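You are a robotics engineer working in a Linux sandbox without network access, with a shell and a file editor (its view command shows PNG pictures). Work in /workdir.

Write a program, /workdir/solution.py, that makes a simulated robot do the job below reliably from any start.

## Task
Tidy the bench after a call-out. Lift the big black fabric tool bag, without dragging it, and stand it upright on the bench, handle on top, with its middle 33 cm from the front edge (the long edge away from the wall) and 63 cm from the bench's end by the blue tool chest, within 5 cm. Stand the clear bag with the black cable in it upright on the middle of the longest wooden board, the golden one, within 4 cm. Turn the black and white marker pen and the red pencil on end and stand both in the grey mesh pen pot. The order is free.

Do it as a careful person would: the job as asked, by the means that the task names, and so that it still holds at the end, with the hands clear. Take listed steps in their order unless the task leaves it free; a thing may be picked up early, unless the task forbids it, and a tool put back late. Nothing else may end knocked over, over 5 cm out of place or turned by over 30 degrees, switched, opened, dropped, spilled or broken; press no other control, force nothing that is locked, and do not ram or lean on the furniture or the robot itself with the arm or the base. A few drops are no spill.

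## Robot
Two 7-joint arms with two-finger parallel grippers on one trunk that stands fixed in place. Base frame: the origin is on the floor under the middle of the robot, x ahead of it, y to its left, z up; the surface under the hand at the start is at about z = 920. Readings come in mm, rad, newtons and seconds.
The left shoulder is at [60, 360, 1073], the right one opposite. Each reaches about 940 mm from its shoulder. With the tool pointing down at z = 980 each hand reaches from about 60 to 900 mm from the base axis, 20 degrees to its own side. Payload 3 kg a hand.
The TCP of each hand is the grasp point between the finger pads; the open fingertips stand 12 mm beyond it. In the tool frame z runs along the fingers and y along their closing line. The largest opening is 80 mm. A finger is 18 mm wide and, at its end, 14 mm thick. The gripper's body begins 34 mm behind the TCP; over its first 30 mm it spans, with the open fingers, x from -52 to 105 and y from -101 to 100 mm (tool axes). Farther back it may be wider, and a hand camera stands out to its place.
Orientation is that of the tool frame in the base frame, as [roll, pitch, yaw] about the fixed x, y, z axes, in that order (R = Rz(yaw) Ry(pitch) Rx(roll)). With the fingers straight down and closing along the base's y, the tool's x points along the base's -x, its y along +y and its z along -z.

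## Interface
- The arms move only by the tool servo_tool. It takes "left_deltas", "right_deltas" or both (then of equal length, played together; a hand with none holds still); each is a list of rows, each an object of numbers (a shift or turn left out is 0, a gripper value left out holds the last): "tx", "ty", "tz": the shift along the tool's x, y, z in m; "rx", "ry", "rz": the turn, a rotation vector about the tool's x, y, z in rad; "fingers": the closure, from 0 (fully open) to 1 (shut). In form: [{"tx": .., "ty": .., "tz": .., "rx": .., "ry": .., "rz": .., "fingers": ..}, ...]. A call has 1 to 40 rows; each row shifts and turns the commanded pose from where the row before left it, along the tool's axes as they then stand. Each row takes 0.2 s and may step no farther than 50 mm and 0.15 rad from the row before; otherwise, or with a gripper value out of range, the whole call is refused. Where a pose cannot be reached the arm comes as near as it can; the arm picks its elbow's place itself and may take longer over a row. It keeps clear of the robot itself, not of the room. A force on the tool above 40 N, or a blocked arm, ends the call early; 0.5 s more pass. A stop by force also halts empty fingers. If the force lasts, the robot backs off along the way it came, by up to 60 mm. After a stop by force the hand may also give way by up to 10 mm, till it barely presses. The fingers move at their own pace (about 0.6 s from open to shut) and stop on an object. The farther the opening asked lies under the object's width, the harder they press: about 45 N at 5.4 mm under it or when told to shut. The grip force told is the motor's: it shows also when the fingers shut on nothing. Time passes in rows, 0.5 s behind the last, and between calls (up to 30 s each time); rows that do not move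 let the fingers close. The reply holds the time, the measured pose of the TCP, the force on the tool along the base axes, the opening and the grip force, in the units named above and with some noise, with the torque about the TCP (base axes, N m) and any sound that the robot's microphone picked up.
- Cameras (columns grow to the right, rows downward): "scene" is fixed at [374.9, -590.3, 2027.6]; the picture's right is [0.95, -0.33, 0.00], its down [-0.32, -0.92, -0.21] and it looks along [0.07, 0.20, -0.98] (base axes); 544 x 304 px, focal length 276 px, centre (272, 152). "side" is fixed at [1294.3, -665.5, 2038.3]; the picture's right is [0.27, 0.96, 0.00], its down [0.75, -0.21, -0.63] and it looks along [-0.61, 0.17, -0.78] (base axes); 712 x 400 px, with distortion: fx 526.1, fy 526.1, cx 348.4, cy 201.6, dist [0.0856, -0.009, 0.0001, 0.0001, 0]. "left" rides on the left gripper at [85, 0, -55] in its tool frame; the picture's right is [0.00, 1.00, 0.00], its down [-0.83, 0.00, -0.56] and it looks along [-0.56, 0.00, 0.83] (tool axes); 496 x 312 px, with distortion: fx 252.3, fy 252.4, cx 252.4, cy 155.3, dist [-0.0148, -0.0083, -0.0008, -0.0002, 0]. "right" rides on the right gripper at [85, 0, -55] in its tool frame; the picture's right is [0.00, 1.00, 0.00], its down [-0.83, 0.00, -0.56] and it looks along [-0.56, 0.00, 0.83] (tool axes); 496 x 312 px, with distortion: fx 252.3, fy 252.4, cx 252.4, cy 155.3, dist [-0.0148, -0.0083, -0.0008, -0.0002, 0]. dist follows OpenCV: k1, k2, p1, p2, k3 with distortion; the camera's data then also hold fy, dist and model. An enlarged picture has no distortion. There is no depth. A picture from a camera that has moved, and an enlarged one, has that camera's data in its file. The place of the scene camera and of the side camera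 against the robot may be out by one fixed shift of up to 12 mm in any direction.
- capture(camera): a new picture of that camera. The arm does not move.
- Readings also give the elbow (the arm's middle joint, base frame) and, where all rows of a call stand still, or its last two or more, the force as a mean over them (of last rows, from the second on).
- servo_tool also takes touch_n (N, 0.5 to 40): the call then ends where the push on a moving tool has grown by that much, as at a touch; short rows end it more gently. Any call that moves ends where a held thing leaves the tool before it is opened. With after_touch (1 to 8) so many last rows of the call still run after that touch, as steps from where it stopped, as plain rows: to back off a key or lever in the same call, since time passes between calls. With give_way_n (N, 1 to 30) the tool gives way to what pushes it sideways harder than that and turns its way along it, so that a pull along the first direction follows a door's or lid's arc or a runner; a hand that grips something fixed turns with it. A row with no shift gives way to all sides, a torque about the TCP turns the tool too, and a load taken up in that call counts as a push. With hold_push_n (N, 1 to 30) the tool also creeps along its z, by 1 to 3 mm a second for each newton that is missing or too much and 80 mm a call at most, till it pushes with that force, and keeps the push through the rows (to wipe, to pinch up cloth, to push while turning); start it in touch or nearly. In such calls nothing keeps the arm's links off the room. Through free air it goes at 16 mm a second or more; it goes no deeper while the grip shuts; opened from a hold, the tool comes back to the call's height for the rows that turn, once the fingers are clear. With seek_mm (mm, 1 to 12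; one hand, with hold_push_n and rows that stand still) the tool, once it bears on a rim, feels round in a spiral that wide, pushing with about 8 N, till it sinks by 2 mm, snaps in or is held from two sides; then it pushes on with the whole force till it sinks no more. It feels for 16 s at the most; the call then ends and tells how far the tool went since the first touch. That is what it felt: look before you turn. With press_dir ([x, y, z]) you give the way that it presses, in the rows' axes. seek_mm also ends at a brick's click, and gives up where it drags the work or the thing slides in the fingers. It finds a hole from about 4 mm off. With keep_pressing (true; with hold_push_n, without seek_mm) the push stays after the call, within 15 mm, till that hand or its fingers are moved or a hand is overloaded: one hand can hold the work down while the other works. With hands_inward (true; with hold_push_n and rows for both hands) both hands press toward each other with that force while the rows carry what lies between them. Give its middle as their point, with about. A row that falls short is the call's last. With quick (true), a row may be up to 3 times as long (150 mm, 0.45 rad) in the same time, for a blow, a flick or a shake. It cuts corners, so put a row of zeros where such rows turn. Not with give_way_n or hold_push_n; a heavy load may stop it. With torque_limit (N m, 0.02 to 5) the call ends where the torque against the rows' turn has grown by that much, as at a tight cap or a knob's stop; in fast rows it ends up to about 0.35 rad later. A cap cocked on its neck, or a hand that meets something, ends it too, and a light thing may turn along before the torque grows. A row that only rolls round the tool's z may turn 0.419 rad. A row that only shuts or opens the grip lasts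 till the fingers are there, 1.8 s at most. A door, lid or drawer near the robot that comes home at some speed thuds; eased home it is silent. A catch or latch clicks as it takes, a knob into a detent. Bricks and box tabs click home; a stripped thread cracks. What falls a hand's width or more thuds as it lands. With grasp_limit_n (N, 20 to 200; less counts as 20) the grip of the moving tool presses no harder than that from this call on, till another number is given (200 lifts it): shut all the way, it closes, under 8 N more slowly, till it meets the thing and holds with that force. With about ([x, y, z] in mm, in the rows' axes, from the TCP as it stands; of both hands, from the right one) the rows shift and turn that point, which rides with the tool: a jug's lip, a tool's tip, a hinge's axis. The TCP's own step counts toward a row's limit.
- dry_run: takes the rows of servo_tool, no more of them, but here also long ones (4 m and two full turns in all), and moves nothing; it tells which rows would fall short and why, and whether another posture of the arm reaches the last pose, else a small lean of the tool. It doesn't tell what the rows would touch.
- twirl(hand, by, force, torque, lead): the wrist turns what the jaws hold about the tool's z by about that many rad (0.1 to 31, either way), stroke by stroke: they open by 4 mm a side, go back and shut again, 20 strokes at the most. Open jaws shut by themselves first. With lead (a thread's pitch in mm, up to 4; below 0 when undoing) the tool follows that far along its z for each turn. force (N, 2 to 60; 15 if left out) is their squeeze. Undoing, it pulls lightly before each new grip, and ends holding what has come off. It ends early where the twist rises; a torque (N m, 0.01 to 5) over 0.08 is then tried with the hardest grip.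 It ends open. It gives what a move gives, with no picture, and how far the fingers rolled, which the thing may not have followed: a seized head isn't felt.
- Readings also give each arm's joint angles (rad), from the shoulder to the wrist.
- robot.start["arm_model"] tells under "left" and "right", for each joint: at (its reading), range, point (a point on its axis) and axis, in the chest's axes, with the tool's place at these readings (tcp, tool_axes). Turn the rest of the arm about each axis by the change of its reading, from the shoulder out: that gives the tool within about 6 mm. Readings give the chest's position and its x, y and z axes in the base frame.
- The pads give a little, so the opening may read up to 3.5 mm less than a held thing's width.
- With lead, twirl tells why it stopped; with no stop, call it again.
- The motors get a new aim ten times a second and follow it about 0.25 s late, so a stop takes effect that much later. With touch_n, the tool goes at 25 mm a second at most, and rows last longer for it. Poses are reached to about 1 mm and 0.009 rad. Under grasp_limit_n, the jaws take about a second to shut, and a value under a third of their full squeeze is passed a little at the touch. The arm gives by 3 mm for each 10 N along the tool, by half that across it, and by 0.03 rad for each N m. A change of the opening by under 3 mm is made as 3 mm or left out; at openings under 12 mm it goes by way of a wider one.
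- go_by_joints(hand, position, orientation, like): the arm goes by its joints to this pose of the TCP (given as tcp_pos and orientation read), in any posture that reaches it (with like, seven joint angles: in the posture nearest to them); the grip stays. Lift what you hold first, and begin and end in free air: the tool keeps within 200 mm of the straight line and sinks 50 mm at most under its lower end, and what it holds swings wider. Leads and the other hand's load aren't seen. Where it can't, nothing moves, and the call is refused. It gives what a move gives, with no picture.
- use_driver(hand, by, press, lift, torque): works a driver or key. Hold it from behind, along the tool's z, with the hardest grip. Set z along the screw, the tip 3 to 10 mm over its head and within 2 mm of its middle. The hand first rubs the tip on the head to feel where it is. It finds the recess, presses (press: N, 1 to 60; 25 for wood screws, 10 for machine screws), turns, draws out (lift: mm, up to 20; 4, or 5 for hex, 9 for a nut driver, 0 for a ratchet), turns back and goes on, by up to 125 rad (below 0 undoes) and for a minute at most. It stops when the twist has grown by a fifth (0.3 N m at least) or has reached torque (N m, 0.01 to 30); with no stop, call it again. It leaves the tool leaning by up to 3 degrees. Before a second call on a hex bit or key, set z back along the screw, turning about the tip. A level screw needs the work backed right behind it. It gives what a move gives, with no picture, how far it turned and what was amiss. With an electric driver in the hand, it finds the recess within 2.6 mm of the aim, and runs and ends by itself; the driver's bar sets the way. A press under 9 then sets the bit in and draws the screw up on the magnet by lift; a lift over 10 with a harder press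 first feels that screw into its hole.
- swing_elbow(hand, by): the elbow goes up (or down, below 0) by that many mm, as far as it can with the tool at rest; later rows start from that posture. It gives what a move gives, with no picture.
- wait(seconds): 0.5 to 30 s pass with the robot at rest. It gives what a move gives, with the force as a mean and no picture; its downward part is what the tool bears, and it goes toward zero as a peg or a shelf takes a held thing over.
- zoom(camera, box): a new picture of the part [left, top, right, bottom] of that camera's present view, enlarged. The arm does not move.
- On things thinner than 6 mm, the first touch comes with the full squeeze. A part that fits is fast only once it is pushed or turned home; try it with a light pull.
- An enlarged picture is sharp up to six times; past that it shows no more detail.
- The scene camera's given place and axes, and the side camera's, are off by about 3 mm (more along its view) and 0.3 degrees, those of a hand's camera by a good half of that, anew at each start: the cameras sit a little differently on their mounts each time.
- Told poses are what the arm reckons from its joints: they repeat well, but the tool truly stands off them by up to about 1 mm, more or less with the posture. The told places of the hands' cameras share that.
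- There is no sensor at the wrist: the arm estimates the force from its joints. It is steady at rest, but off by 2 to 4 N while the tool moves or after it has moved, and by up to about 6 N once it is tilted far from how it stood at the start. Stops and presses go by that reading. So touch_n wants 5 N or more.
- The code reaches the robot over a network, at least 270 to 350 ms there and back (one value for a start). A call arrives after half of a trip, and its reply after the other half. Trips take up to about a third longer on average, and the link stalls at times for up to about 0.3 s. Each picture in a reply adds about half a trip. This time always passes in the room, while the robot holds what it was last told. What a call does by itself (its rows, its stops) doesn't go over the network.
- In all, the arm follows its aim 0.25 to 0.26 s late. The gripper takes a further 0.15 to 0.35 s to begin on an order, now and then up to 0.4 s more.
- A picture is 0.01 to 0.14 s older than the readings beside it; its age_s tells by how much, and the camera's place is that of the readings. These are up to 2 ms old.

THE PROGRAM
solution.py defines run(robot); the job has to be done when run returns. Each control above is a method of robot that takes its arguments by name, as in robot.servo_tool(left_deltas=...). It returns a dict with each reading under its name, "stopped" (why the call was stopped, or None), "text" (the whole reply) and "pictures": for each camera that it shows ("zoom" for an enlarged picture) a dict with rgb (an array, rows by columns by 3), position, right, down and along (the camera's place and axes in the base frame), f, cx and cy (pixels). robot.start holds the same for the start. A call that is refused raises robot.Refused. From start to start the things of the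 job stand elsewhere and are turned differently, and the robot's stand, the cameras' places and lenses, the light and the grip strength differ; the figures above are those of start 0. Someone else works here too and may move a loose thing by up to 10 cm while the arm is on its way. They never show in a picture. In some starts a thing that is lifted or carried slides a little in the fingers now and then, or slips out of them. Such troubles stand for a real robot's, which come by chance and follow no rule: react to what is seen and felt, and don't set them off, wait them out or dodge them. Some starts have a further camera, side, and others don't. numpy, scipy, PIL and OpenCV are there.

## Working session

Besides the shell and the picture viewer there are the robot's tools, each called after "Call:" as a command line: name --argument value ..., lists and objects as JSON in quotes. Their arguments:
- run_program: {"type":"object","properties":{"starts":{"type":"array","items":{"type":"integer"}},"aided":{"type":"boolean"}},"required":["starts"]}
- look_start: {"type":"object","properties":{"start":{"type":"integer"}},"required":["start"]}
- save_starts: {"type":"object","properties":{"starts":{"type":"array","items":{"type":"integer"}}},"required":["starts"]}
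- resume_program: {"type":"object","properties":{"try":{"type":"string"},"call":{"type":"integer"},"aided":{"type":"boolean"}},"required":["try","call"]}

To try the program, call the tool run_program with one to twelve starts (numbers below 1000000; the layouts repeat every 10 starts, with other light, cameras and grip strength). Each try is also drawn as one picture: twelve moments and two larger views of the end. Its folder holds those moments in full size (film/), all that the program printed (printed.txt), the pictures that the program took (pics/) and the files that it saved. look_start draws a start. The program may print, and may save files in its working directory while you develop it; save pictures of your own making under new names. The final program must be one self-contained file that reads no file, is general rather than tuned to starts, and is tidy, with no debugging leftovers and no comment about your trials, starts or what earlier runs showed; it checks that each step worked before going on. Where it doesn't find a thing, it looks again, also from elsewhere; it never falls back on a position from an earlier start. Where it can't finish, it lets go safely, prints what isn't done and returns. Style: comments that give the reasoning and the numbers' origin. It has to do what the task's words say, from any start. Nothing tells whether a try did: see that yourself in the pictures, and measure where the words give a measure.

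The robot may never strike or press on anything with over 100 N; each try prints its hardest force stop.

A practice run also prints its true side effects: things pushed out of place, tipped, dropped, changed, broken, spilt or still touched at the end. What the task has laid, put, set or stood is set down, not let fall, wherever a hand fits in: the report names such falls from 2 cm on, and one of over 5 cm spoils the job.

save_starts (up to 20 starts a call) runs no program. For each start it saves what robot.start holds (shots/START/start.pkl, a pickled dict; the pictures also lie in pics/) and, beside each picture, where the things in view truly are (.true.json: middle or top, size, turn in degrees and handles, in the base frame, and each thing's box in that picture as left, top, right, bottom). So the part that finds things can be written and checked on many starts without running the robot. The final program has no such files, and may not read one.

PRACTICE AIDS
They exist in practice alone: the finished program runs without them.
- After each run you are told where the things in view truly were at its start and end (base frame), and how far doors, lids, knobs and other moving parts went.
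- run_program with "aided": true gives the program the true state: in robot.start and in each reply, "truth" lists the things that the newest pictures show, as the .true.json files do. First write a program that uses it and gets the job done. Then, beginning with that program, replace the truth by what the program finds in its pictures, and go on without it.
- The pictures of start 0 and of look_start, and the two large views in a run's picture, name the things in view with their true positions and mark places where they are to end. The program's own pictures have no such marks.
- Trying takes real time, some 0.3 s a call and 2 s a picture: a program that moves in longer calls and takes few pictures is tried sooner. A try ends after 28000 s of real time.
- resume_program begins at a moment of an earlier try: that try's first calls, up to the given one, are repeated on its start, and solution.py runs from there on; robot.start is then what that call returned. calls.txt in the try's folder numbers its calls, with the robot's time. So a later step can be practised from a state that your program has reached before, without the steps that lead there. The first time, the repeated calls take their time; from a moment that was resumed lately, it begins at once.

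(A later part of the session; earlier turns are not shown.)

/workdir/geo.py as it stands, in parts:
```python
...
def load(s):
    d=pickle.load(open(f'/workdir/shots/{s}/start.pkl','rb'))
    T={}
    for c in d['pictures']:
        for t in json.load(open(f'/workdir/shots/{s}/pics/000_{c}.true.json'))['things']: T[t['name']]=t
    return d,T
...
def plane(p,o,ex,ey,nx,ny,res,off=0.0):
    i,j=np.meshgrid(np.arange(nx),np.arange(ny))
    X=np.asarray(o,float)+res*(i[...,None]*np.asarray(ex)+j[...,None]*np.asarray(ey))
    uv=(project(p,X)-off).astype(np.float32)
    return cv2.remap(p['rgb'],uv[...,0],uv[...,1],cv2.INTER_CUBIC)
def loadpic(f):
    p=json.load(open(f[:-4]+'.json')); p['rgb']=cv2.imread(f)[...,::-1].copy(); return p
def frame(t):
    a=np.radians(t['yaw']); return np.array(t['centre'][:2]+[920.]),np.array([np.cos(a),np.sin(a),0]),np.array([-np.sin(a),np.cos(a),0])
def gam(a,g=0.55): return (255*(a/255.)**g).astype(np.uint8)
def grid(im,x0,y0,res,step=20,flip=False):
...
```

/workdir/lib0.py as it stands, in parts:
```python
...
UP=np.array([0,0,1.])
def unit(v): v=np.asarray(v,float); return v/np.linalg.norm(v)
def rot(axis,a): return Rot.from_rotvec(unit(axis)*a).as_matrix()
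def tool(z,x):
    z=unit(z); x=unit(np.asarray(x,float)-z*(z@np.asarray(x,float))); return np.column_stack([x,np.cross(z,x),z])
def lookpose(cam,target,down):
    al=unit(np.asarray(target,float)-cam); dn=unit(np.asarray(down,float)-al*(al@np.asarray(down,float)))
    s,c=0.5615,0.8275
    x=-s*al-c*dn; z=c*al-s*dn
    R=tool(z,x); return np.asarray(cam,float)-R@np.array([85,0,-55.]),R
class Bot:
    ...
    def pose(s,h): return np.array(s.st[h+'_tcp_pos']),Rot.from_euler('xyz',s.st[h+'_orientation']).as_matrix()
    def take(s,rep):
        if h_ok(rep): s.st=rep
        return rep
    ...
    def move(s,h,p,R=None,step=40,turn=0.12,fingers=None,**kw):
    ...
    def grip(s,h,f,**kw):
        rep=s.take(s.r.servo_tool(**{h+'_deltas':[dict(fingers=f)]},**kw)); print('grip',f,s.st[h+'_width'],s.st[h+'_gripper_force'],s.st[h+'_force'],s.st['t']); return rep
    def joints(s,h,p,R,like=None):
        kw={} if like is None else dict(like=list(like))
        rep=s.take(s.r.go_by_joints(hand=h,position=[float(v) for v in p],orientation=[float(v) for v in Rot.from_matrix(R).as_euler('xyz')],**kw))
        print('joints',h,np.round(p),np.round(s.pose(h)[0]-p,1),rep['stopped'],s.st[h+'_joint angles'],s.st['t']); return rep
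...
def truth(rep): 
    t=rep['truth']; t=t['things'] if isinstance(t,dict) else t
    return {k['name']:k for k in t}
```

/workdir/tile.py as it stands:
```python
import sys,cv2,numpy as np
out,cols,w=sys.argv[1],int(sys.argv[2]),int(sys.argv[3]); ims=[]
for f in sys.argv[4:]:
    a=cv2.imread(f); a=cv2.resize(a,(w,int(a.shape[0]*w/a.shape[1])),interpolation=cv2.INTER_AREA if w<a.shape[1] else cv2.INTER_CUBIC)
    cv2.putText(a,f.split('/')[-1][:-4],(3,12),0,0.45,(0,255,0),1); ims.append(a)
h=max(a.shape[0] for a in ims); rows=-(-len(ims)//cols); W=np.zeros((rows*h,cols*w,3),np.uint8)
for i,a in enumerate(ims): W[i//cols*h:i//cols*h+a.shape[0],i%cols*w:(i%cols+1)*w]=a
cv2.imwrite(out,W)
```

View /workdir/v/a.png

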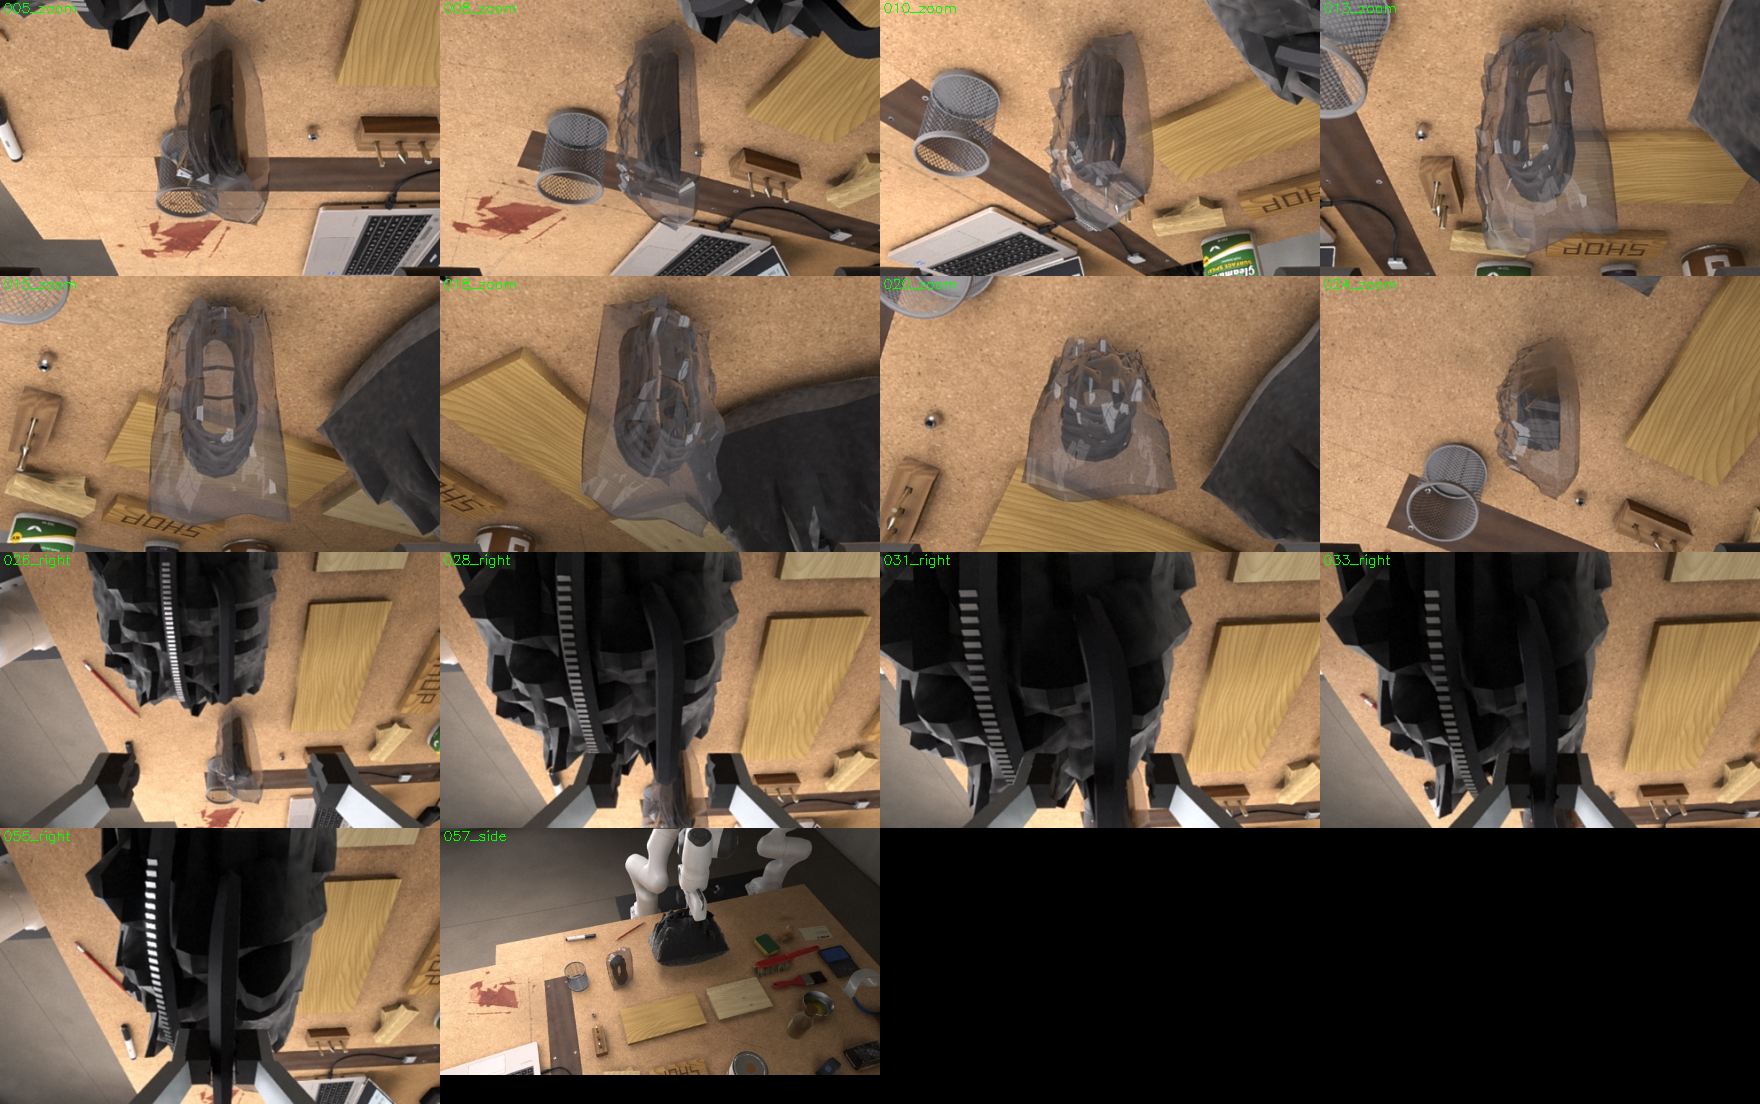

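```bash
cd /workdir; cat > t3.py <<'E'
from geo import *
d,T=load(0); c,ex,ey=frame(T['bagged cable']); up=np.array([0,0,1.])
ims=[];r=240/440
L=lambda f: loadpic(f'runs/003_start0/pics/{f}_zoom.png')
for f in ['013','015','018','020']:
    ims.append(grid(gam(plane(L(f),c+up*230-ex*120+ey*20,ex,-up,440,440,r),.8),-120,230,r))
for f in ['005','008','010','024']:
    ims.append(grid(gam(plane(L(f),c+up*230-ey*120,ey,-up,440,440,r),.8),-120,230,r))
cv2.imwrite('v/a.png',np.vstack([np.hstack(ims[:4]),np.hstack(ims[4:])])[...,::-1])
E
python3 t3.py
```

```text
(no output)
```

View /workdir/v/a.png

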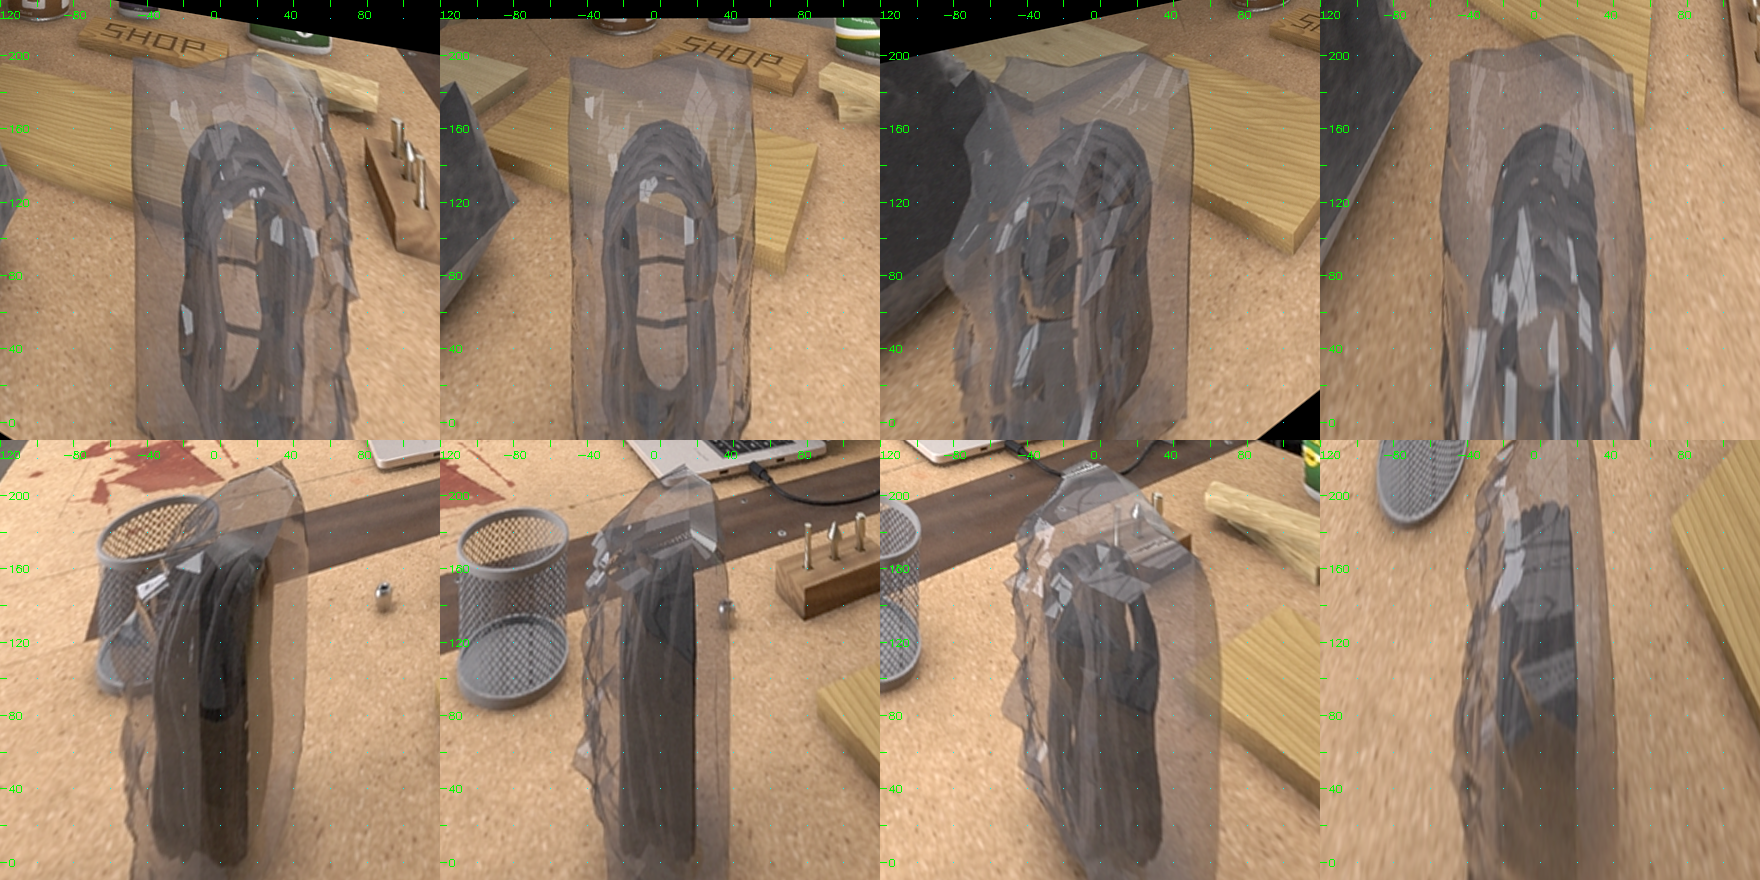

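```bash
cd /workdir; cat lib0.py > solution.py; cat >> solution.py <<'E'
def show(b,n):
    t=truth(b.st).get(n); print('   ',n,t and (t['centre'],t['yaw'],t['tilt'],t['foot_top_z']))
def run(robot):
    b=Bot(robot); T=truth(robot.start)
    cab=np.array(T['bagged cable']['centre'])
    out=[]
    b.move('left',[400,300,1400])
    P=np.array([450,-300,1330.])
    for yaw in (0,90,-90):
        R=rot(UP,np.radians(yaw))@tool(-UP,[-1,0,0])
        b.joints('right',P,R)
        if yaw==0:
            p,Rl=lookpose(np.array([450,250,1400.]),P+[0,0,70],UP); b.joints('left',p,Rl)
        r=robot.zoom(camera='left',box=[130,80,375,230]); out.append((b.pose('right'),r['pictures']['zoom']))
        r=robot.capture(camera='left'); out.append((b.pose('right'),r['pictures']['left']))
        if yaw==90:
            r=robot.zoom(camera='left',box=[210,100,292,152]); out.append((b.pose('right'),r['pictures']['zoom']))
    pickle.dump(out,open('hand.pkl','wb'))
    b.joints('left',[300,500,1400],tool(-UP,[-1,0,0]))
    a=np.radians(T['bagged cable']['yaw']); ex=np.array([np.cos(a),np.sin(a),0]); ey=np.cross(UP,ex)
    R=tool(-UP,ex*-1)
    b.joints('right',cab+[0,0,180],R)
    for z,y in ((190,20),(178,16),(170,10)):
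        t=truth(b.st)['bagged cable']; cab=np.array(t['centre']);a=np.radians(t['yaw']); ex=np.array([np.cos(a),np.sin(a),0]); ey=np.cross(UP,ex); R=tool(-UP,ex*-1)
        H=cab*[1,1,0]+y*ey+[0,0,920+z]
        b.move('right',H+[0,0,50],R,fingers=0)
        b.move('right',H,R,touch_n=6); show(b,'bagged cable')
        robot.capture(camera='right')
        b.grip('right',1.0,grasp_limit_n=25); show(b,'bagged cable')
        b.move('right',H+[0,0,30],R,step=10); show(b,'bagged cable')
        r=robot.wait(seconds=2); print(r['right_force'],r['right_wrist_torque'],r['right_width'],r['right_gripper_force'])
        robot.capture(camera='right')
        b.move('right',H+[0,0,-6],R,touch_n=5); show(b,'bagged cable')
        b.grip('right',0.0); show(b,'bagged cable')
        b.move('right',H+[0,0,50],R); show(b,'bagged cable')
E
```

```text
(no output)
```

Call:
run_program --starts '[0]' --aided true

```text
start 0: the program ran to its end; ended at 76 s after 44 calls; force stops 0; side effects: none; picture: runs/004_start0/film.png
truly, at the start (base frame, mm): packed tool bag middle [466.0, -315.0, 1042.0], turned -93.0 degrees; bench wing top top [670.0, -170.0, 920.0], turned -90.0 degrees; bagged cable middle [534.0, -598.0, 1020.0], turned -64.0 degrees; oak sign board middle [740.0, -480.0, 929.0], turned -90.0 degrees; marker pen middle [249.0, -724.0, 929.0], turned 84.0 degrees; pen pot middle [493.0, -765.0, 969.0], turned -49.0 degrees; pencil middle [267.0, -497.0, 924.0], turned -64.0 degrees; sponge middle [525.0, 65.0, 936.0]; bench brush middle [635.0, 90.0, 959.0], turned -88.0 degrees; rubber stamp middle [500.0, 175.0, 959.0], turned -78.0 degrees
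truly, at the end (base frame, mm): packed tool bag middle [466.0, -315.0, 1042.0], turned -93.0 degrees; bench wing top top [670.0, -170.0, 920.0], turned -90.0 degrees; bagged cable middle [548.0, -593.0, 1020.0], turned -64.0 degrees; oak sign board middle [740.0, -480.0, 929.0], turned -90.0 degrees; marker pen middle [249.0, -724.0, 929.0], turned 84.0 degrees; pen pot middle [493.0, -765.0, 969.0], turned -49.0 degrees; pencil middle [267.0, -497.0, 924.0], turned -64.0 degrees; spare collet middle [660.0, -730.0, 929.0], turned -90.0 degrees; straight router bit middle [740.0, -725.0, 955.0], turned -90.0 degrees; v groove router bit middle [770.0, -725.0, 953.0], turned -90.0 degrees; cutter block middle [770.0, -725.0, 934.0], turned 0.0 degrees; ball nose router bit middle [800.0, -725.0, 952.0], turned -90.0 degrees; pine offcut middle [920.0, -675.0, 947.0], turned -105.0 degrees; pine offcut middle [920.0, -675.0, 929.0], turned -70.0 degrees
1120.0])
grip 1.0 0.0 34.6 [-0.6, -0.4, -0.4] 50.5
    bagged cable ([545.0, -595.0, 1020.0], -63.0, 0, [920.0, 1120.0])
move right [ 549. -591. 1128.] err [ 0.3 -0.1  4.2] rot 0.005 F [-1.2, -0.1, 9.8] T [0.12, 0.05, -0.05] w 0.0 t 51.5 []
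    bagged cable ([546.0, -595.0, 1020.0], -64.0, 0, [920.0, 1120.0])
[-0.9, -0.3, 9.6] [0.12, 0.05, -0.03] 0.0 35.1
STOP stopped in row 1 (right hand): the force on the tool changed by as much as was asked; the commanded pose now lies on the row's line, as far along as the tool got
move right [ 549. -591. 1092.] err [ 0.2 -0.  40.2] rot 0.005 F [-0.5, -0.4, 3.0] T [0.18, 0.04, 0.08] w 0.0 t 56.3 []
    bagged cable ([545.0, -595.0, 1020.0], -64.0, 0, [920.0, 1120.0])
grip 0.0 80.0 0.1 [-0.1, -1.1, 3.1] 58.2
    bagged cable ([541.0, -597.0, 1021.0], -64.0, 3, [919.0, 1123.0])
move right [ 549. -591. 1148.] err [ 0.3  0.1 -1.3] rot 0.005 F [0.5, -2.2, 0.5] T [0.32, 0.0, 0.16] w 80.0 t 59.3 []
    bagged cable ([546.0, -595.0, 1020.0], -64.0, 1, [920.0, 1121.0])
move right [ 555. -591. 1140.] err [-0.5  0.1  0.7] rot 0.008 F [-0.3, -3.0, 0.2] T [0.41, -0.02, 0.02] w 80.0 t 60.4 []
STOP stopped in row 2 (right hand): the force on the tool changed by as much as was asked; the commanded pose now lies on the row's line, as far along as the tool got
move right [ 555. -591. 1090.] err [ 0.  -0.6 29.1] rot 0.008 F [-0.1, -1.3, -0.2] T [0.23, -0.04, 0.07] w 80.0 t 62.7 []
    bagged cable ([548.0, -594.0, 1020.0], -64.0, 0, [920.0, 1120.0])
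grip 1.0 60.6 21.8 [0.3, -1.2, -0.3] 65.5
    bagged cable ([552.0, -592.0, 1021.0], -64.0, 3, [919.0, 1123.0])
move right [ 555. -591. 1120.] err [ 0.   0.1 -0.2] rot 0.01 F [-0.8, -0.5, 0.1] T [0.12, -0.2, 0.09] w 60.6 t 67.4 []
    bagged cable ([553.0, -591.0, 1022.0], -64.0, 2, [920.0, 1124.0])
[-0.8, -0.5, 0.1] [0.12, -0.19, 0.09] 60.6 21.6
STOP stopped in row 1 (right hand): the force on the tool changed by as much as was asked; the commanded pose now lies on the row's line, as far along as the tool got
move right [ 555. -591. 1084.] err [ 0.4  0.1 35. ] rot 0.012 F [-0.4, -0.3, 1.3] T [0.12, 0.07, 0.08] w 60.4 t 72.3 []
    bagged cable ([553.0, -591.0, 1021.0], -64.0, 2, [920.0, 1122.0])
grip 0.0 79.5 0.0 [-0.9, -1.4, 0.2] 75.0
    bagged cable ([548.0, -593.0, 1020.0], -64.0, 0, [920.0, 1120.0])
move right [ 555. -591. 1140.] err [-0.5 -0.1  0.5] rot 0.007 F [-0.5, 0.4, 0.5] T [0.11, -0.03, 0.13] w 79.5 t 76.2 []
    bagged cable ([548.0, -593.0, 1020.0], -64.0, 0, [920.0, 1120.0])
```

```bash
cd /workdir; sed -n 6,32p runs/004_start0/printed.txt | cut -c1-150; cat > t4.py <<'E'
from geo import *
o=pickle.load(open('runs/004_start0/hand.pkl','rb'))
ims=[]
for k,ax in ((0,0),(2,1),(5,1)):
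    (p,R),pic=o[k]; r=320/580
    ims.append(grid(plane(pic,p-R[:,2]*290-R[:,ax]*160,R[:,ax],R[:,2],580,580,r),-160,290,r))
(p,R),pic=o[4]; r=120/580
row2=[grid(plane(pic,p-R[:,2]*100-R[:,1]*60,R[:,1],R[:,2],580,580,r),-60,100,r,10)]
(p,R),pic=o[0]
row2.append(grid(plane(pic,p-R[:,2]*100-R[:,0]*60+R[:,1]*45,R[:,0],R[:,2],580,580,r),-60,100,r,10))
(p,R),pic=o[1]; r=600/580
row2.append(grid(plane(pic,p-R[:,2]*400-R[:,0]*300,R[:,0],R[:,2],580,580,r),-300,400,r,40))
cv2.imwrite('v/a.png',np.vstack([np.hstack(ims),np.hstack(row2)])[...,::-1])
E
python3 t4.py
```

```text
joints left [ 300  500 1400] [-0.4  0.5 -0.2] None [-0.607, -0.654, 0.038, 1.801, 0.023, 1.993, -0.567] 22.5
joints right [ 534. -598. 1200.] [-0.5 -0.6 -0.1] None [-0.468, -0.099, 0.002, 1.854, 0.0, 1.393, 0.648] 24.7
move right [ 552. -589. 1160.] err [0.9 0.3 0.2] rot 0.006 F [0.7, -1.5, 1.2] T [0.3, 0.03, 0.16] w 80.0 t 26.0 []
STOP stopped in row 2 (right hand): the force on the tool changed by as much as was asked; the commanded pose now lies on the row's line, as far along
move right [ 552. -589. 1110.] err [-0.1  0.5 22.4] rot 0.005 F [-0.2, -2.2, 0.8] T [0.27, 0.01, 0.03] w 80.0 t 28.5 []
    bagged cable ([534.0, -598.0, 1020.0], -64.0, 0, [920.0, 1120.0])
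grip 1.0 0.0 24.8 [0.1, -1.7, 0.3] 33.4
    bagged cable ([535.0, -598.0, 1020.0], -64.0, 0, [920.0, 1120.0])
move right [ 552. -589. 1140.] err [ 0.5  0.3 -0.4] rot 0.002 F [-0.4, 0.5, -0.3] T [0.02, -0.02, 0.1] w 0.0 t 34.5 []
    bagged cable ([535.0, -598.0, 1020.0], -64.0, 0, [920.0, 1120.0])
[-0.4, 0.6, -0.1] [0.02, -0.03, 0.1] 0.0 25.0
STOP stopped in row 1 (right hand): the force on the tool changed by as much as was asked; the commanded pose now lies on the row's line, as far along
move right [ 552. -589. 1104.] err [ 0.   0.1 28.2] rot 0.006 F [-0.6, -2.0, 1.0] T [0.29, -0.08, 0.05] w 0.0 t 39.6 []
    bagged cable ([535.0, -598.0, 1020.0], -64.0, 0, [920.0, 1120.0])
grip 0.0 79.3 0.0 [-0.4, -1.7, 1.3] 41.6
    bagged cable ([535.0, -598.0, 1020.0], -64.0, 0, [920.0, 1120.0])
move right [ 552. -589. 1160.] err [ 0.1 -0.2 -0.7] rot 0.007 F [-0.1, -2.9, -0.8] T [0.27, 0.02, -0.01] w 79.3 t 42.7 []
    bagged cable ([535.0, -598.0, 1020.0], -64.0, 0, [920.0, 1120.0])
move right [ 549. -591. 1148.] err [-0.1 -0.4  0.9] rot 0.01 F [-0.8, -0.8, 1.0] T [0.04, -0.13, 0.04] w 79.3 t 43.8 []
STOP stopped in row 1 (right hand): the force on the tool changed by as much as was asked; the commanded pose now lies on the row's line, as far along
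move right [ 549. -591. 1098.] err [ 0.2 -0.1 33.9] rot 0.007 F [-1.4, -0.9, 2.1] T [0.15, -0.02, 0.11] w 79.5 t 45.8 []
    bagged cable ([535.0, -598.0, 1020.0], -64.0, 0, [920.0, 1120.0])
grip 1.0 0.0 34.6 [-0.6, -0.4, -0.4] 50.5
    bagged cable ([545.0, -595.0, 1020.0], -63.0, 0, [920.0, 1120.0])
move right [ 549. -591. 1128.] err [ 0.3 -0.1  4.2] rot 0.005 F [-1.2, -0.1, 9.8] T [0.12, 0.05, -0.05] w 0.0 t 51.5 []
    bagged cable ([546.0, -595.0, 1020.0], -64.0, 0, [920.0, 1120.0])
[-0.9, -0.3, 9.6] [0.12, 0.05, -0.03] 0.0 35.1
```

View /workdir/v/a.png

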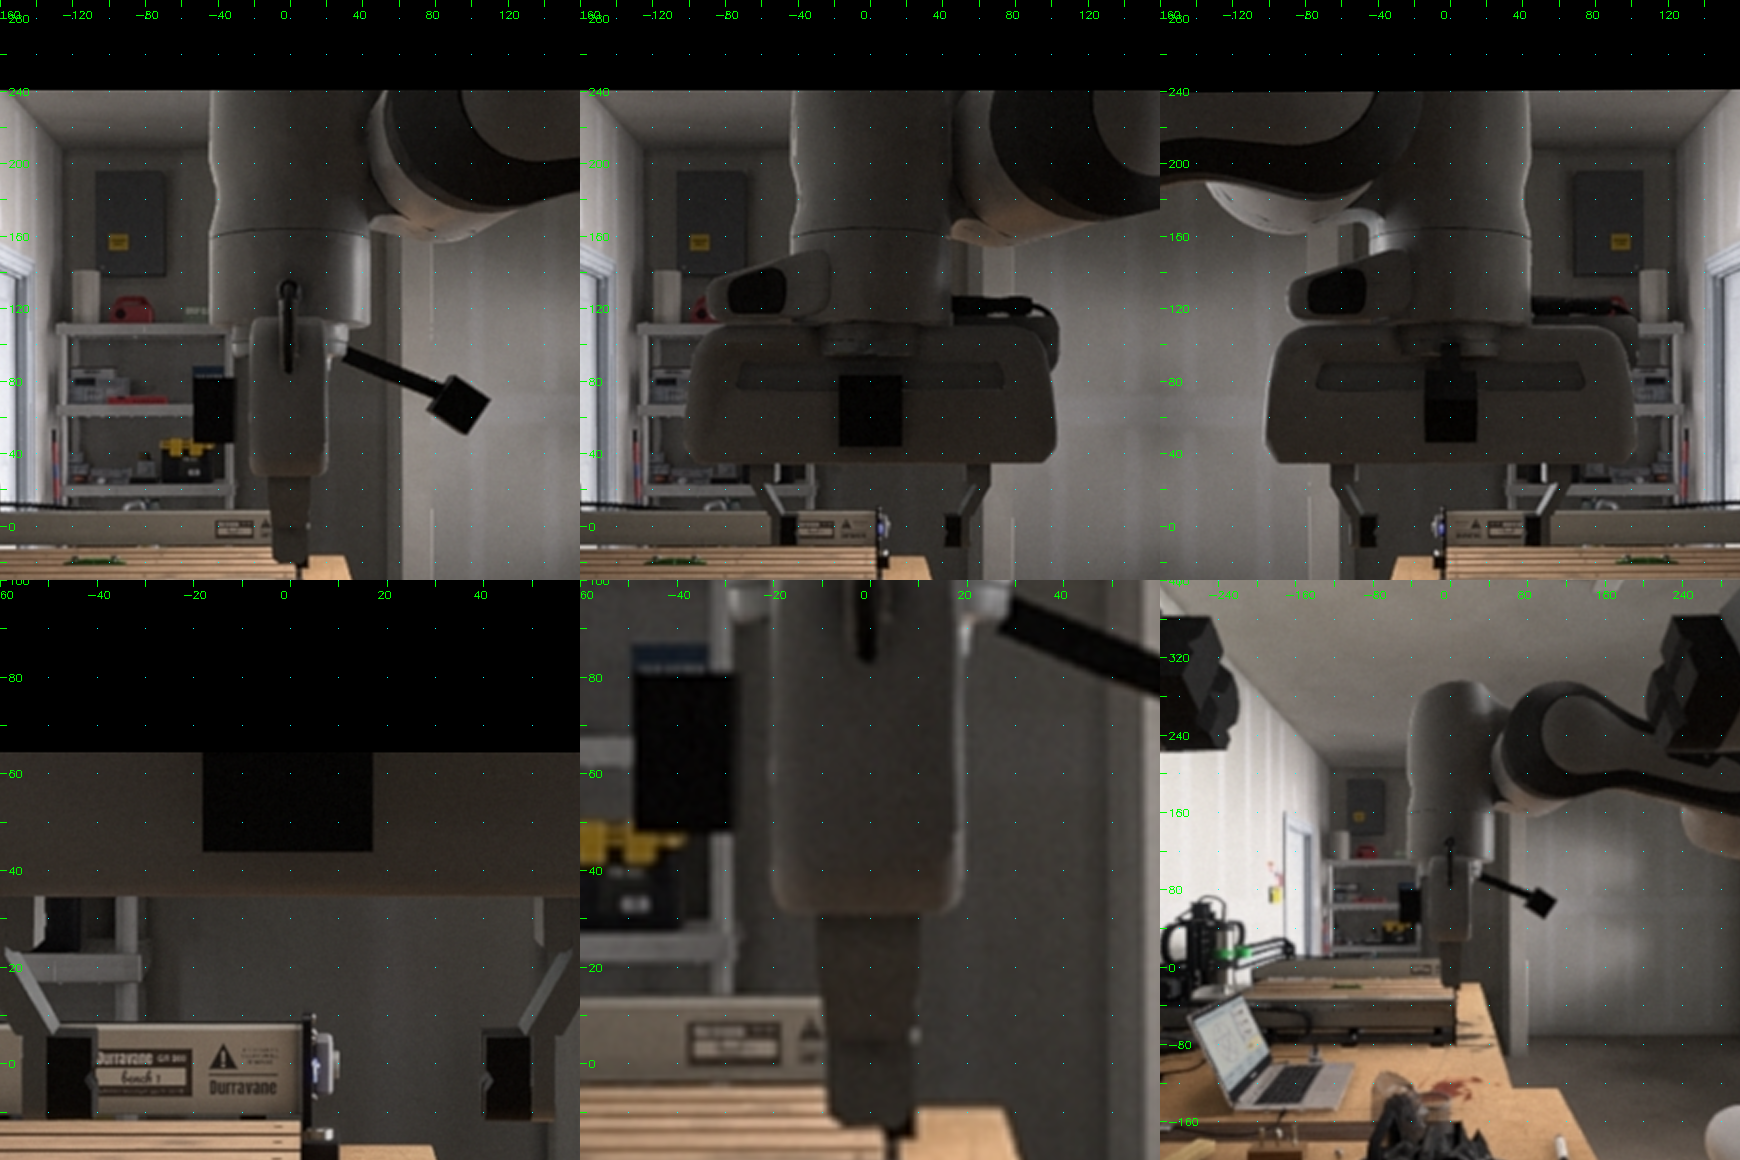

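```bash
cd /workdir
cat lib0.py > solution.py; cat >> solution.py <<'E'
def show(b,n):
    t=truth(b.st).get(n); print('   ',n,t and (t['centre'],t['yaw'],t['tilt'],t['foot_top_z']))
def run(robot):
    b=Bot(robot); T=truth(robot.start)
    cab=np.array(T['bagged cable']['centre'])
    b.move('left',[300,500,1400])
    b.move('right',[500,-598,1300])
    a=np.radians(T['bagged cable']['yaw']); ex=np.array([np.cos(a),np.sin(a),0]); ey=np.cross(UP,ex)
    R=tool(-UP,ex*-1)
    b.joints('right',cab+[0,0,180],R)
    for x,z,phi in ((0,190,0),(0,172,0),(35,175,0),(-35,175,0),(-32,180,45),(-35,120,70)):
        t=truth(b.st)['bagged cable']; cab=np.array(t['centre']);a=np.radians(t['yaw']); ex=np.array([np.cos(a),np.sin(a),0]); ey=np.cross(UP,ex)
        if phi==70: continue
        R=rot(ey,-np.radians(phi))@tool(-UP,ex*-1)
        H=cab*[1,1,0]+x*ex+[0,0,920+z]
        print('--',x,z,phi)
        b.move('right',H-R[:,2]*60+[0,0,10*(phi>0)],R,fingers=0)
        b.move('right',H,R,touch_n=6)
        b.grip('right',1.0); show(b,'bagged cable')
        if x<=0 and z<185:
            b.move('right',H+[0,0,30],R,step=10); 
            r=robot.wait(seconds=4); b.take(r); print(r['right_force'],r['right_wrist_torque'],r['right_width'],r['right_gripper_force']);show(b,'bagged cable')
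            b.move('right',H+[0,0,-6],R,touch_n=5); show(b,'bagged cable')
        b.grip('right',0.0); show(b,'bagged cable')
        b.move('right',H-R[:,2]*60,R)
    b.move('right',b.pose('right')[0]+[0,0,100])
    pot=np.array(T['pen pot']['centre'])*[1,1,0]
    for name,L,rad,sg,off in (('marker pen',135,9,1,0),):
        t=T[name]; a=np.radians(t['yaw']); d=sg*np.array([np.cos(a),np.sin(a),0]); th=np.radians(35)
        G=np.array(t['centre'])-d*(L/2-22)
        R=tool(-UP*np.cos(th)+d*np.sin(th),d)
        H=G*[1,1,0]+[0,0,920+16]
        b.joints('right',H+[0,0,200],R); robot.capture(camera='right')
        b.move('right',H+[0,0,60],R,fingers=0.5); robot.capture(camera='right')
        b.move('right',H+[0,0,-5],R,touch_n=6)
        b.move('right',b.pose('right')[0]+[0,0,1.5],R); robot.capture(camera='right')
        b.grip('right',1.0); show(b,name)
        p,R=b.pose('right'); foot=R.T@(np.array(t['centre'])+d*L/2-p); ax=R.T@d
        b.move('right',H+[0,0,200],R,step=25); show(b,name); robot.capture(camera='right')
        f=unit([0.3,-1,0]); lam=np.radians(10); e=th+lam
        R2=tool(f*np.cos(e)-UP*np.sin(e),-UP); F=pot-8*f+[0,0,927]
        b.move('right',F-R2@foot+[0,0,130],R2,step=25,turn=0.1); show(b,name); robot.capture(camera='right')
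        b.move('right',F-R2@foot+[0,0,50],R2,step=25); show(b,name); robot.capture(camera='right')
        b.move('right',F-R2@foot+[0,0,-6],R2,touch_n=5); show(b,name); robot.capture(camera='right'); robot.zoom(camera='scene',box=[270,215,360,275])
        b.grip('right',0.5); show(b,name)
        b.move('right',b.pose('right')[0]-R2[:,2]*80,R2,step=20); show(b,name);robot.capture(camera='right')
        b.move('right',b.pose('right')[0]+[0,0,100],tool(-UP,-f)); show(b,name); show(b,'pen pot');robot.capture(camera='right')
E
```

```text
(no output)
```

Call:
run_program --starts '[0]' --aided true

```text
start 0: the program ran to its end; ended at 115 s after 60 calls; force stops 1, the hardest at 40 N; side effects: cable bag tipped; cable bag was dropped, not set down; picture: runs/005_start0/film.png
truly, at the start (base frame, mm): packed tool bag middle [466.0, -315.0, 1042.0], turned -93.0 degrees; bench wing top top [670.0, -170.0, 920.0], turned -90.0 degrees; bagged cable middle [534.0, -598.0, 1020.0], turned -64.0 degrees; oak sign board middle [740.0, -480.0, 929.0], turned -90.0 degrees; marker pen middle [249.0, -724.0, 929.0], turned 84.0 degrees; pen pot middle [493.0, -765.0, 969.0], turned -49.0 degrees; pencil middle [267.0, -497.0, 924.0], turned -64.0 degrees; sponge middle [525.0, 65.0, 936.0]; bench brush middle [635.0, 90.0, 959.0], turned -88.0 degrees; rubber stamp middle [500.0, 175.0, 959.0], turned -78.0 degrees
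truly, at the end (base frame, mm): packed tool bag middle [466.0, -315.0, 1042.0], turned -93.0 degrees; bench wing top top [670.0, -170.0, 920.0], turned -90.0 degrees; bagged cable middle [567.0, -666.0, 972.0], turned 116.0 degrees; oak sign board middle [740.0, -480.0, 929.0], turned -90.0 degrees; marker pen middle [497.0, -781.0, 990.0], turned 103.0 degrees; pen pot middle [493.0, -765.0, 969.0], turned -49.0 degrees; pencil middle [267.0, -497.0, 924.0], turned -64.0 degrees; spare collet middle [660.0, -730.0, 929.0], turned -90.0 degrees; straight router bit middle [740.0, -725.0, 955.0], turned -90.0 degrees; v groove router bit middle [770.0, -725.0, 953.0], turned -90.0 degrees; cutter block middle [770.0, -725.0, 934.0], turned 0.0 degrees; ball nose router bit middle [800.0, -725.0, 952.0], turned -90.0 degrees
truly, parts that move: letter c key slides from 0 (shut) to 2 (open) mm: -0 at the start, -0 to -0 on the way, -0 at the end
 972.0], 116.0, 90, [920.0, 1024.0])
move right [ 600. -733. 1142.] err [-30.1  64.4   9. ] rot 1.164 F [0.4, -1.5, 1.8] T [0.18, -0.11, -0.17] w 80.0 t 79.5 []
move right [ 570. -668. 1251.] err [  -0.1    0.  -100. ] rot 0.0 F [0.5, -1.3, 1.8] T [0.17, -0.1, -0.17] w 80.0 t 80.7 []
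joints right [ 244. -769. 1136.] [-0.1  0.2  0.1] None [-1.054, 0.021, -0.213, 1.852, 0.241, 1.834, 0.4] 84.0
move right [ 244. -769.  996.] err [-0.4  0.2  0.1] rot 0.004 F [-1.3, -1.6, 0.4] T [0.19, -0.12, -0.09] w 39.9 t 86.3 []
STOP stopped in row 2 (right hand): the force on the tool passed its limit at 40 N (the readings are from after the stop); the commanded pose is now the measured one
move right [ 244. -769.  931.] err [-0.3 -0.2  4.6] rot 0.005 F [-1.6, -2.0, -0.4] T [0.07, -0.06, -0.01] w 39.9 t 90.4 []
move right [ 244. -770.  937.] err [ 0.1  0.  -0.6] rot 0.003 F [-1.6, -1.6, -0.1] T [0.23, -0.05, -0.03] w 39.9 t 91.5 []
grip 1.0 15.8 45.3 [-1.5, -1.7, -0.1] 93.9
    marker pen ([250.0, -724.0, 929.0], 85.0, 1, [920.0, 938.0])
move right [ 244. -769. 1136.] err [0.1 0.4 0.4] rot 0.0 F [-2.6, -1.8, -1.1] T [0.28, -0.22, -0.16] w 15.8 t 96.4 []
    marker pen ([250.0, -724.0, 1129.0], 85.0, 1, [1120.0, 1138.0])
move right [ 494. -769. 1170.] err [ 0.8  1.3 -0.7] rot 0.006 F [-0.4, 0.8, 2.6] T [0.25, -0.11, 0.19] w 15.8 t 100.8 []
    marker pen ([496.0, -767.0, 1123.0], 112.0, 80, [1055.0, 1191.0])
move right [ 494. -769. 1090.] err [-0.  -0.4  0. ] rot 0.007 F [1.2, 2.3, 1.6] T [0.17, 0.1, 0.07] w 15.8 t 103.0 []
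    marker pen ([495.0, -768.0, 1044.0], 112.0, 80, [975.0, 1112.0])
STOP stopped in row 2 (right hand): the force on the tool changed by as much as was asked; the commanded pose now lies on the row's line, as far along as the tool got
move right [ 494. -769. 1034.] err [-0.4  0.   4. ] rot 0.01 F [1.0, 1.4, 1.5] T [0.13, 0.04, 0.03] w 15.8 t 107.1 []
    marker pen ([495.0, -768.0, 992.0], 107.0, 80, [924.0, 1060.0])
grip 0.5 39.8 0.0 [1.0, 1.6, 0.8] 109.7
    marker pen ([497.0, -781.0, 990.0], 103.0, 69, [923.0, 1056.0])
move right [ 478. -715. 1094.] err [ 0.4 -0.1 -0.6] rot 0.004 F [2.5, 0.6, 0.7] T [0.14, 0.29, -0.01] w 39.8 t 111.7 []
    marker pen ([497.0, -781.0, 990.0], 103.0, 69, [923.0, 1056.0])
move right [ 478. -715. 1194.] err [1.2 1.1 0.5] rot 0.004 F [0.1, -1.3, 0.1] T [0.18, -0.08, 0.12] w 39.8 t 114.5 []
    marker pen ([497.0, -781.0, 990.0], 103.0, 69, [923.0, 1056.0])
    pen pot ([493.0, -765.0, 969.0], -49.0, 0, [920.0, 1018.0])
```

```bash
cd /workdir; sed -n 4,62p runs/005_start0/printed.txt | cut -c1-135; python3 tile.py v/a.png 4 440 $(ls runs/005_start0/pics/*.png | tail -10) runs/005_start0/film/0[78]*
```

```text
-- 0 190 0
move right [ 534. -598. 1170.] err [-0.4 -0.1 -0.6] rot 0.01 F [-0.5, -0.8, -0.9] T [0.03, -0.12, 0.12] w 80.0 t 9.3 []
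move right [ 534. -598. 1110.] err [0.  0.3 0.2] rot 0.006 F [-1.0, -1.4, 1.4] T [0.23, -0.12, 0.2] w 80.0 t 12.6 []
grip 1.0 65.0 44.8 [-0.9, -1.4, 1.7] 14.6
    bagged cable ([534.0, -598.0, 1020.0], -64.0, 0, [920.0, 1120.0])
grip 0.0 80.0 0.0 [-1.1, -1.3, 1.7] 15.9
    bagged cable ([534.0, -598.0, 1020.0], -64.0, 0, [920.0, 1120.0])
move right [ 534. -598. 1170.] err [-0.8 -0.3 -0.7] rot 0.006 F [-1.3, -0.7, 0.5] T [0.17, -0.07, 0.02] w 80.0 t 17.2 []
-- 0 172 0
move right [ 534. -598. 1152.] err [ 0.1  0.5 -0.2] rot 0.008 F [-0.6, -2.0, 1.5] T [0.26, -0.04, 0.19] w 80.0 t 18.3 []
move right [ 534. -598. 1092.] err [ 0.2 -0.6  0.1] rot 0.005 F [-1.0, -2.2, 1.9] T [0.27, -0.07, 0.09] w 80.0 t 21.5 []
grip 1.0 76.3 45.8 [-0.9, -2.2, 1.8] 23.6
    bagged cable ([534.0, -598.0, 1020.0], -64.0, 0, [920.0, 1120.0])
move right [ 534. -598. 1122.] err [ 0.1  0.1 -0.3] rot 0.005 F [-1.9, -0.3, -2.4] T [0.07, -0.12, -0.06] w 76.3 t 25.0 []
[-2.4, -0.4, -2.4] [0.11, -0.22, -0.07] 76.3 45.0
    bagged cable ([534.0, -597.0, 1050.0], -64.0, 0, [949.0, 1150.0])
STOP stopped in row 1 (right hand): the force on the tool changed by as much as was asked; the commanded pose now lies on the row's lin
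move right [ 534. -598. 1086.] err [0.5 0.  6.8] rot 0.003 F [-1.0, -0.9, -2.2] T [0.24, -0.12, 0.09] w 76.3 t 32.6 []
    bagged cable ([534.0, -597.0, 1020.0], -64.0, 0, [920.0, 1121.0])
grip 0.0 80.0 0.1 [-1.1, -0.8, 0.0] 34.1
    bagged cable ([534.0, -597.0, 1020.0], -64.0, 0, [920.0, 1120.0])
move right [ 534. -598. 1152.] err [-0.5  0.8  0.2] rot 0.004 F [-0.7, -2.5, 0.0] T [0.42, 0.0, 0.13] w 80.0 t 35.5 []
-- 35 175 0
move right [ 549. -628. 1155.] err [ 0.6 -1.  -0.3] rot 0.005 F [0.2, -1.4, -0.4] T [0.12, 0.04, 0.09] w 80.0 t 36.8 []
move right [ 549. -628. 1095.] err [-0.4  0.3  0.4] rot 0.003 F [-0.3, -1.0, 1.2] T [0.21, -0.13, 0.25] w 80.0 t 40.0 []
grip 1.0 74.5 44.9 [-1.0, -0.7, 1.2] 42.0
    bagged cable ([534.0, -597.0, 1020.0], -64.0, 0, [920.0, 1120.0])
grip 0.0 80.0 0.1 [-0.7, -0.6, 1.1] 43.5
    bagged cable ([534.0, -597.0, 1020.0], -64.0, 0, [920.0, 1120.0])
move right [ 549. -628. 1155.] err [ 0.1  0.6 -0.3] rot 0.004 F [-0.4, -1.6, -2.2] T [0.26, -0.04, 0.02] w 80.0 t 44.9 []
-- -35 175 0
move right [ 519. -566. 1155.] err [ 0.  -0.7 -0.7] rot 0.009 F [0.3, -2.4, 0.4] T [0.43, -0.17, 0.04] w 80.0 t 46.3 []
move right [ 519. -566. 1095.] err [0.6 0.7 0.2] rot 0.005 F [-0.6, -1.3, 2.0] T [0.19, -0.05, 0.17] w 80.0 t 49.5 []
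grip 1.0 74.4 45.0 [-0.4, -1.2, 2.4] 51.5
    bagged cable ([535.0, -597.0, 1020.0], -64.0, 0, [920.0, 1120.0])
move right [ 519. -566. 1125.] err [-0.5  0.6 -0.5] rot 0.004 F [0.1, -1.1, -2.4] T [0.22, -0.08, 0.06] w 73.3 t 53.0 []
[-0.4, -1.0, -2.6] [0.19, -0.11, 0.03] 73.2 40.0
    bagged cable ([515.0, -558.0, 1034.0], -64.0, 33, [922.0, 1146.0])
STOP stopped in row 1 (right hand): the force on the tool changed by as much as was asked; the commanded pose now lies on the row's lin
move right [ 519. -566. 1089.] err [-0.4  0.2 33.2] rot 0.004 F [0.1, -1.3, -1.1] T [0.25, 0.02, 0.18] w 73.2 t 59.3 []
    bagged cable ([515.0, -559.0, 1031.0], -64.0, 33, [919.0, 1144.0])
grip 0.0 80.0 0.0 [0.5, -1.4, 0.7] 60.7
    bagged cable ([566.0, -663.0, 976.0], 116.0, 91, [922.0, 1031.0])
move right [ 519. -566. 1155.] err [ 0.2 -0.3 -0.8] rot 0.004 F [-0.5, -2.3, -0.8] T [0.25, 0.05, 0.04] w 80.0 t 61.9 []
-- -32 180 45
move right [ 600. -733. 1152.] err [-29.1  64.1   1. ] rot 1.183 F [-1.0, -1.6, 1.3] T [0.14, -0.03, -0.11] w 80.0 t 66.6 []
move right [ 581. -695. 1100.] err [-10.7  25.7  52.2] rot 1.183 F [-1.8, -2.9, 0.1] T [0.35, -0.23, -0.19] w 80.0 t 67.8 []
grip 1.0 0.0 21.9 [-0.6, -3.7, 0.6] 69.5
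    bagged cable ([567.0, -666.0, 972.0], 116.0, 90, [920.0, 1024.0])
move right [ 581. -695. 1130.] err [-11.7  26.3  22.5] rot 1.174 F [-0.7, -2.3, 0.2] T [0.19, -0.09, -0.18] w 0.0 t 70.8 []
[-0.3, -3.2, 0.0] [0.26, -0.01, -0.16] 0.0 21.9
    bagged cable ([567.0, -666.0, 972.0], 116.0, 90, [920.0, 1024.0])
move right [ 581. -695. 1094.] err [-11.4  26.5  57.4] rot 1.164 F [1.1, -2.0, 1.6] T [0.26, -0.01, -0.17] w 0.0 t 76.7 []
    bagged cable ([567.0, -666.0, 972.0], 116.0, 90, [920.0, 1024.0])
grip 0.0 80.0 0.0 [0.5, -1.3, 1.9] 78.5
    bagged cable ([567.0, -666.0, 972.0], 116.0, 90, [920.0, 1024.0])
move right [ 600. -733. 1142.] err [-30.1  64.4   9. ] rot 1.164 F [0.4, -1.5, 1.8] T [0.18, -0.11, -0.17] w 80.0 t 79.5 []
move right [ 570. -668. 1251.] err [  -0.1    0.  -100. ] rot 0.0 F [0.5, -1.3, 1.8] T [0.17, -0.1, -0.17] w 80.0 t 80.7 []
joints right [ 244. -769. 1136.] [-0.1  0.2  0.1] None [-1.054, 0.021, -0.213, 1.852, 0.241, 1.834, 0.4] 84.0
```

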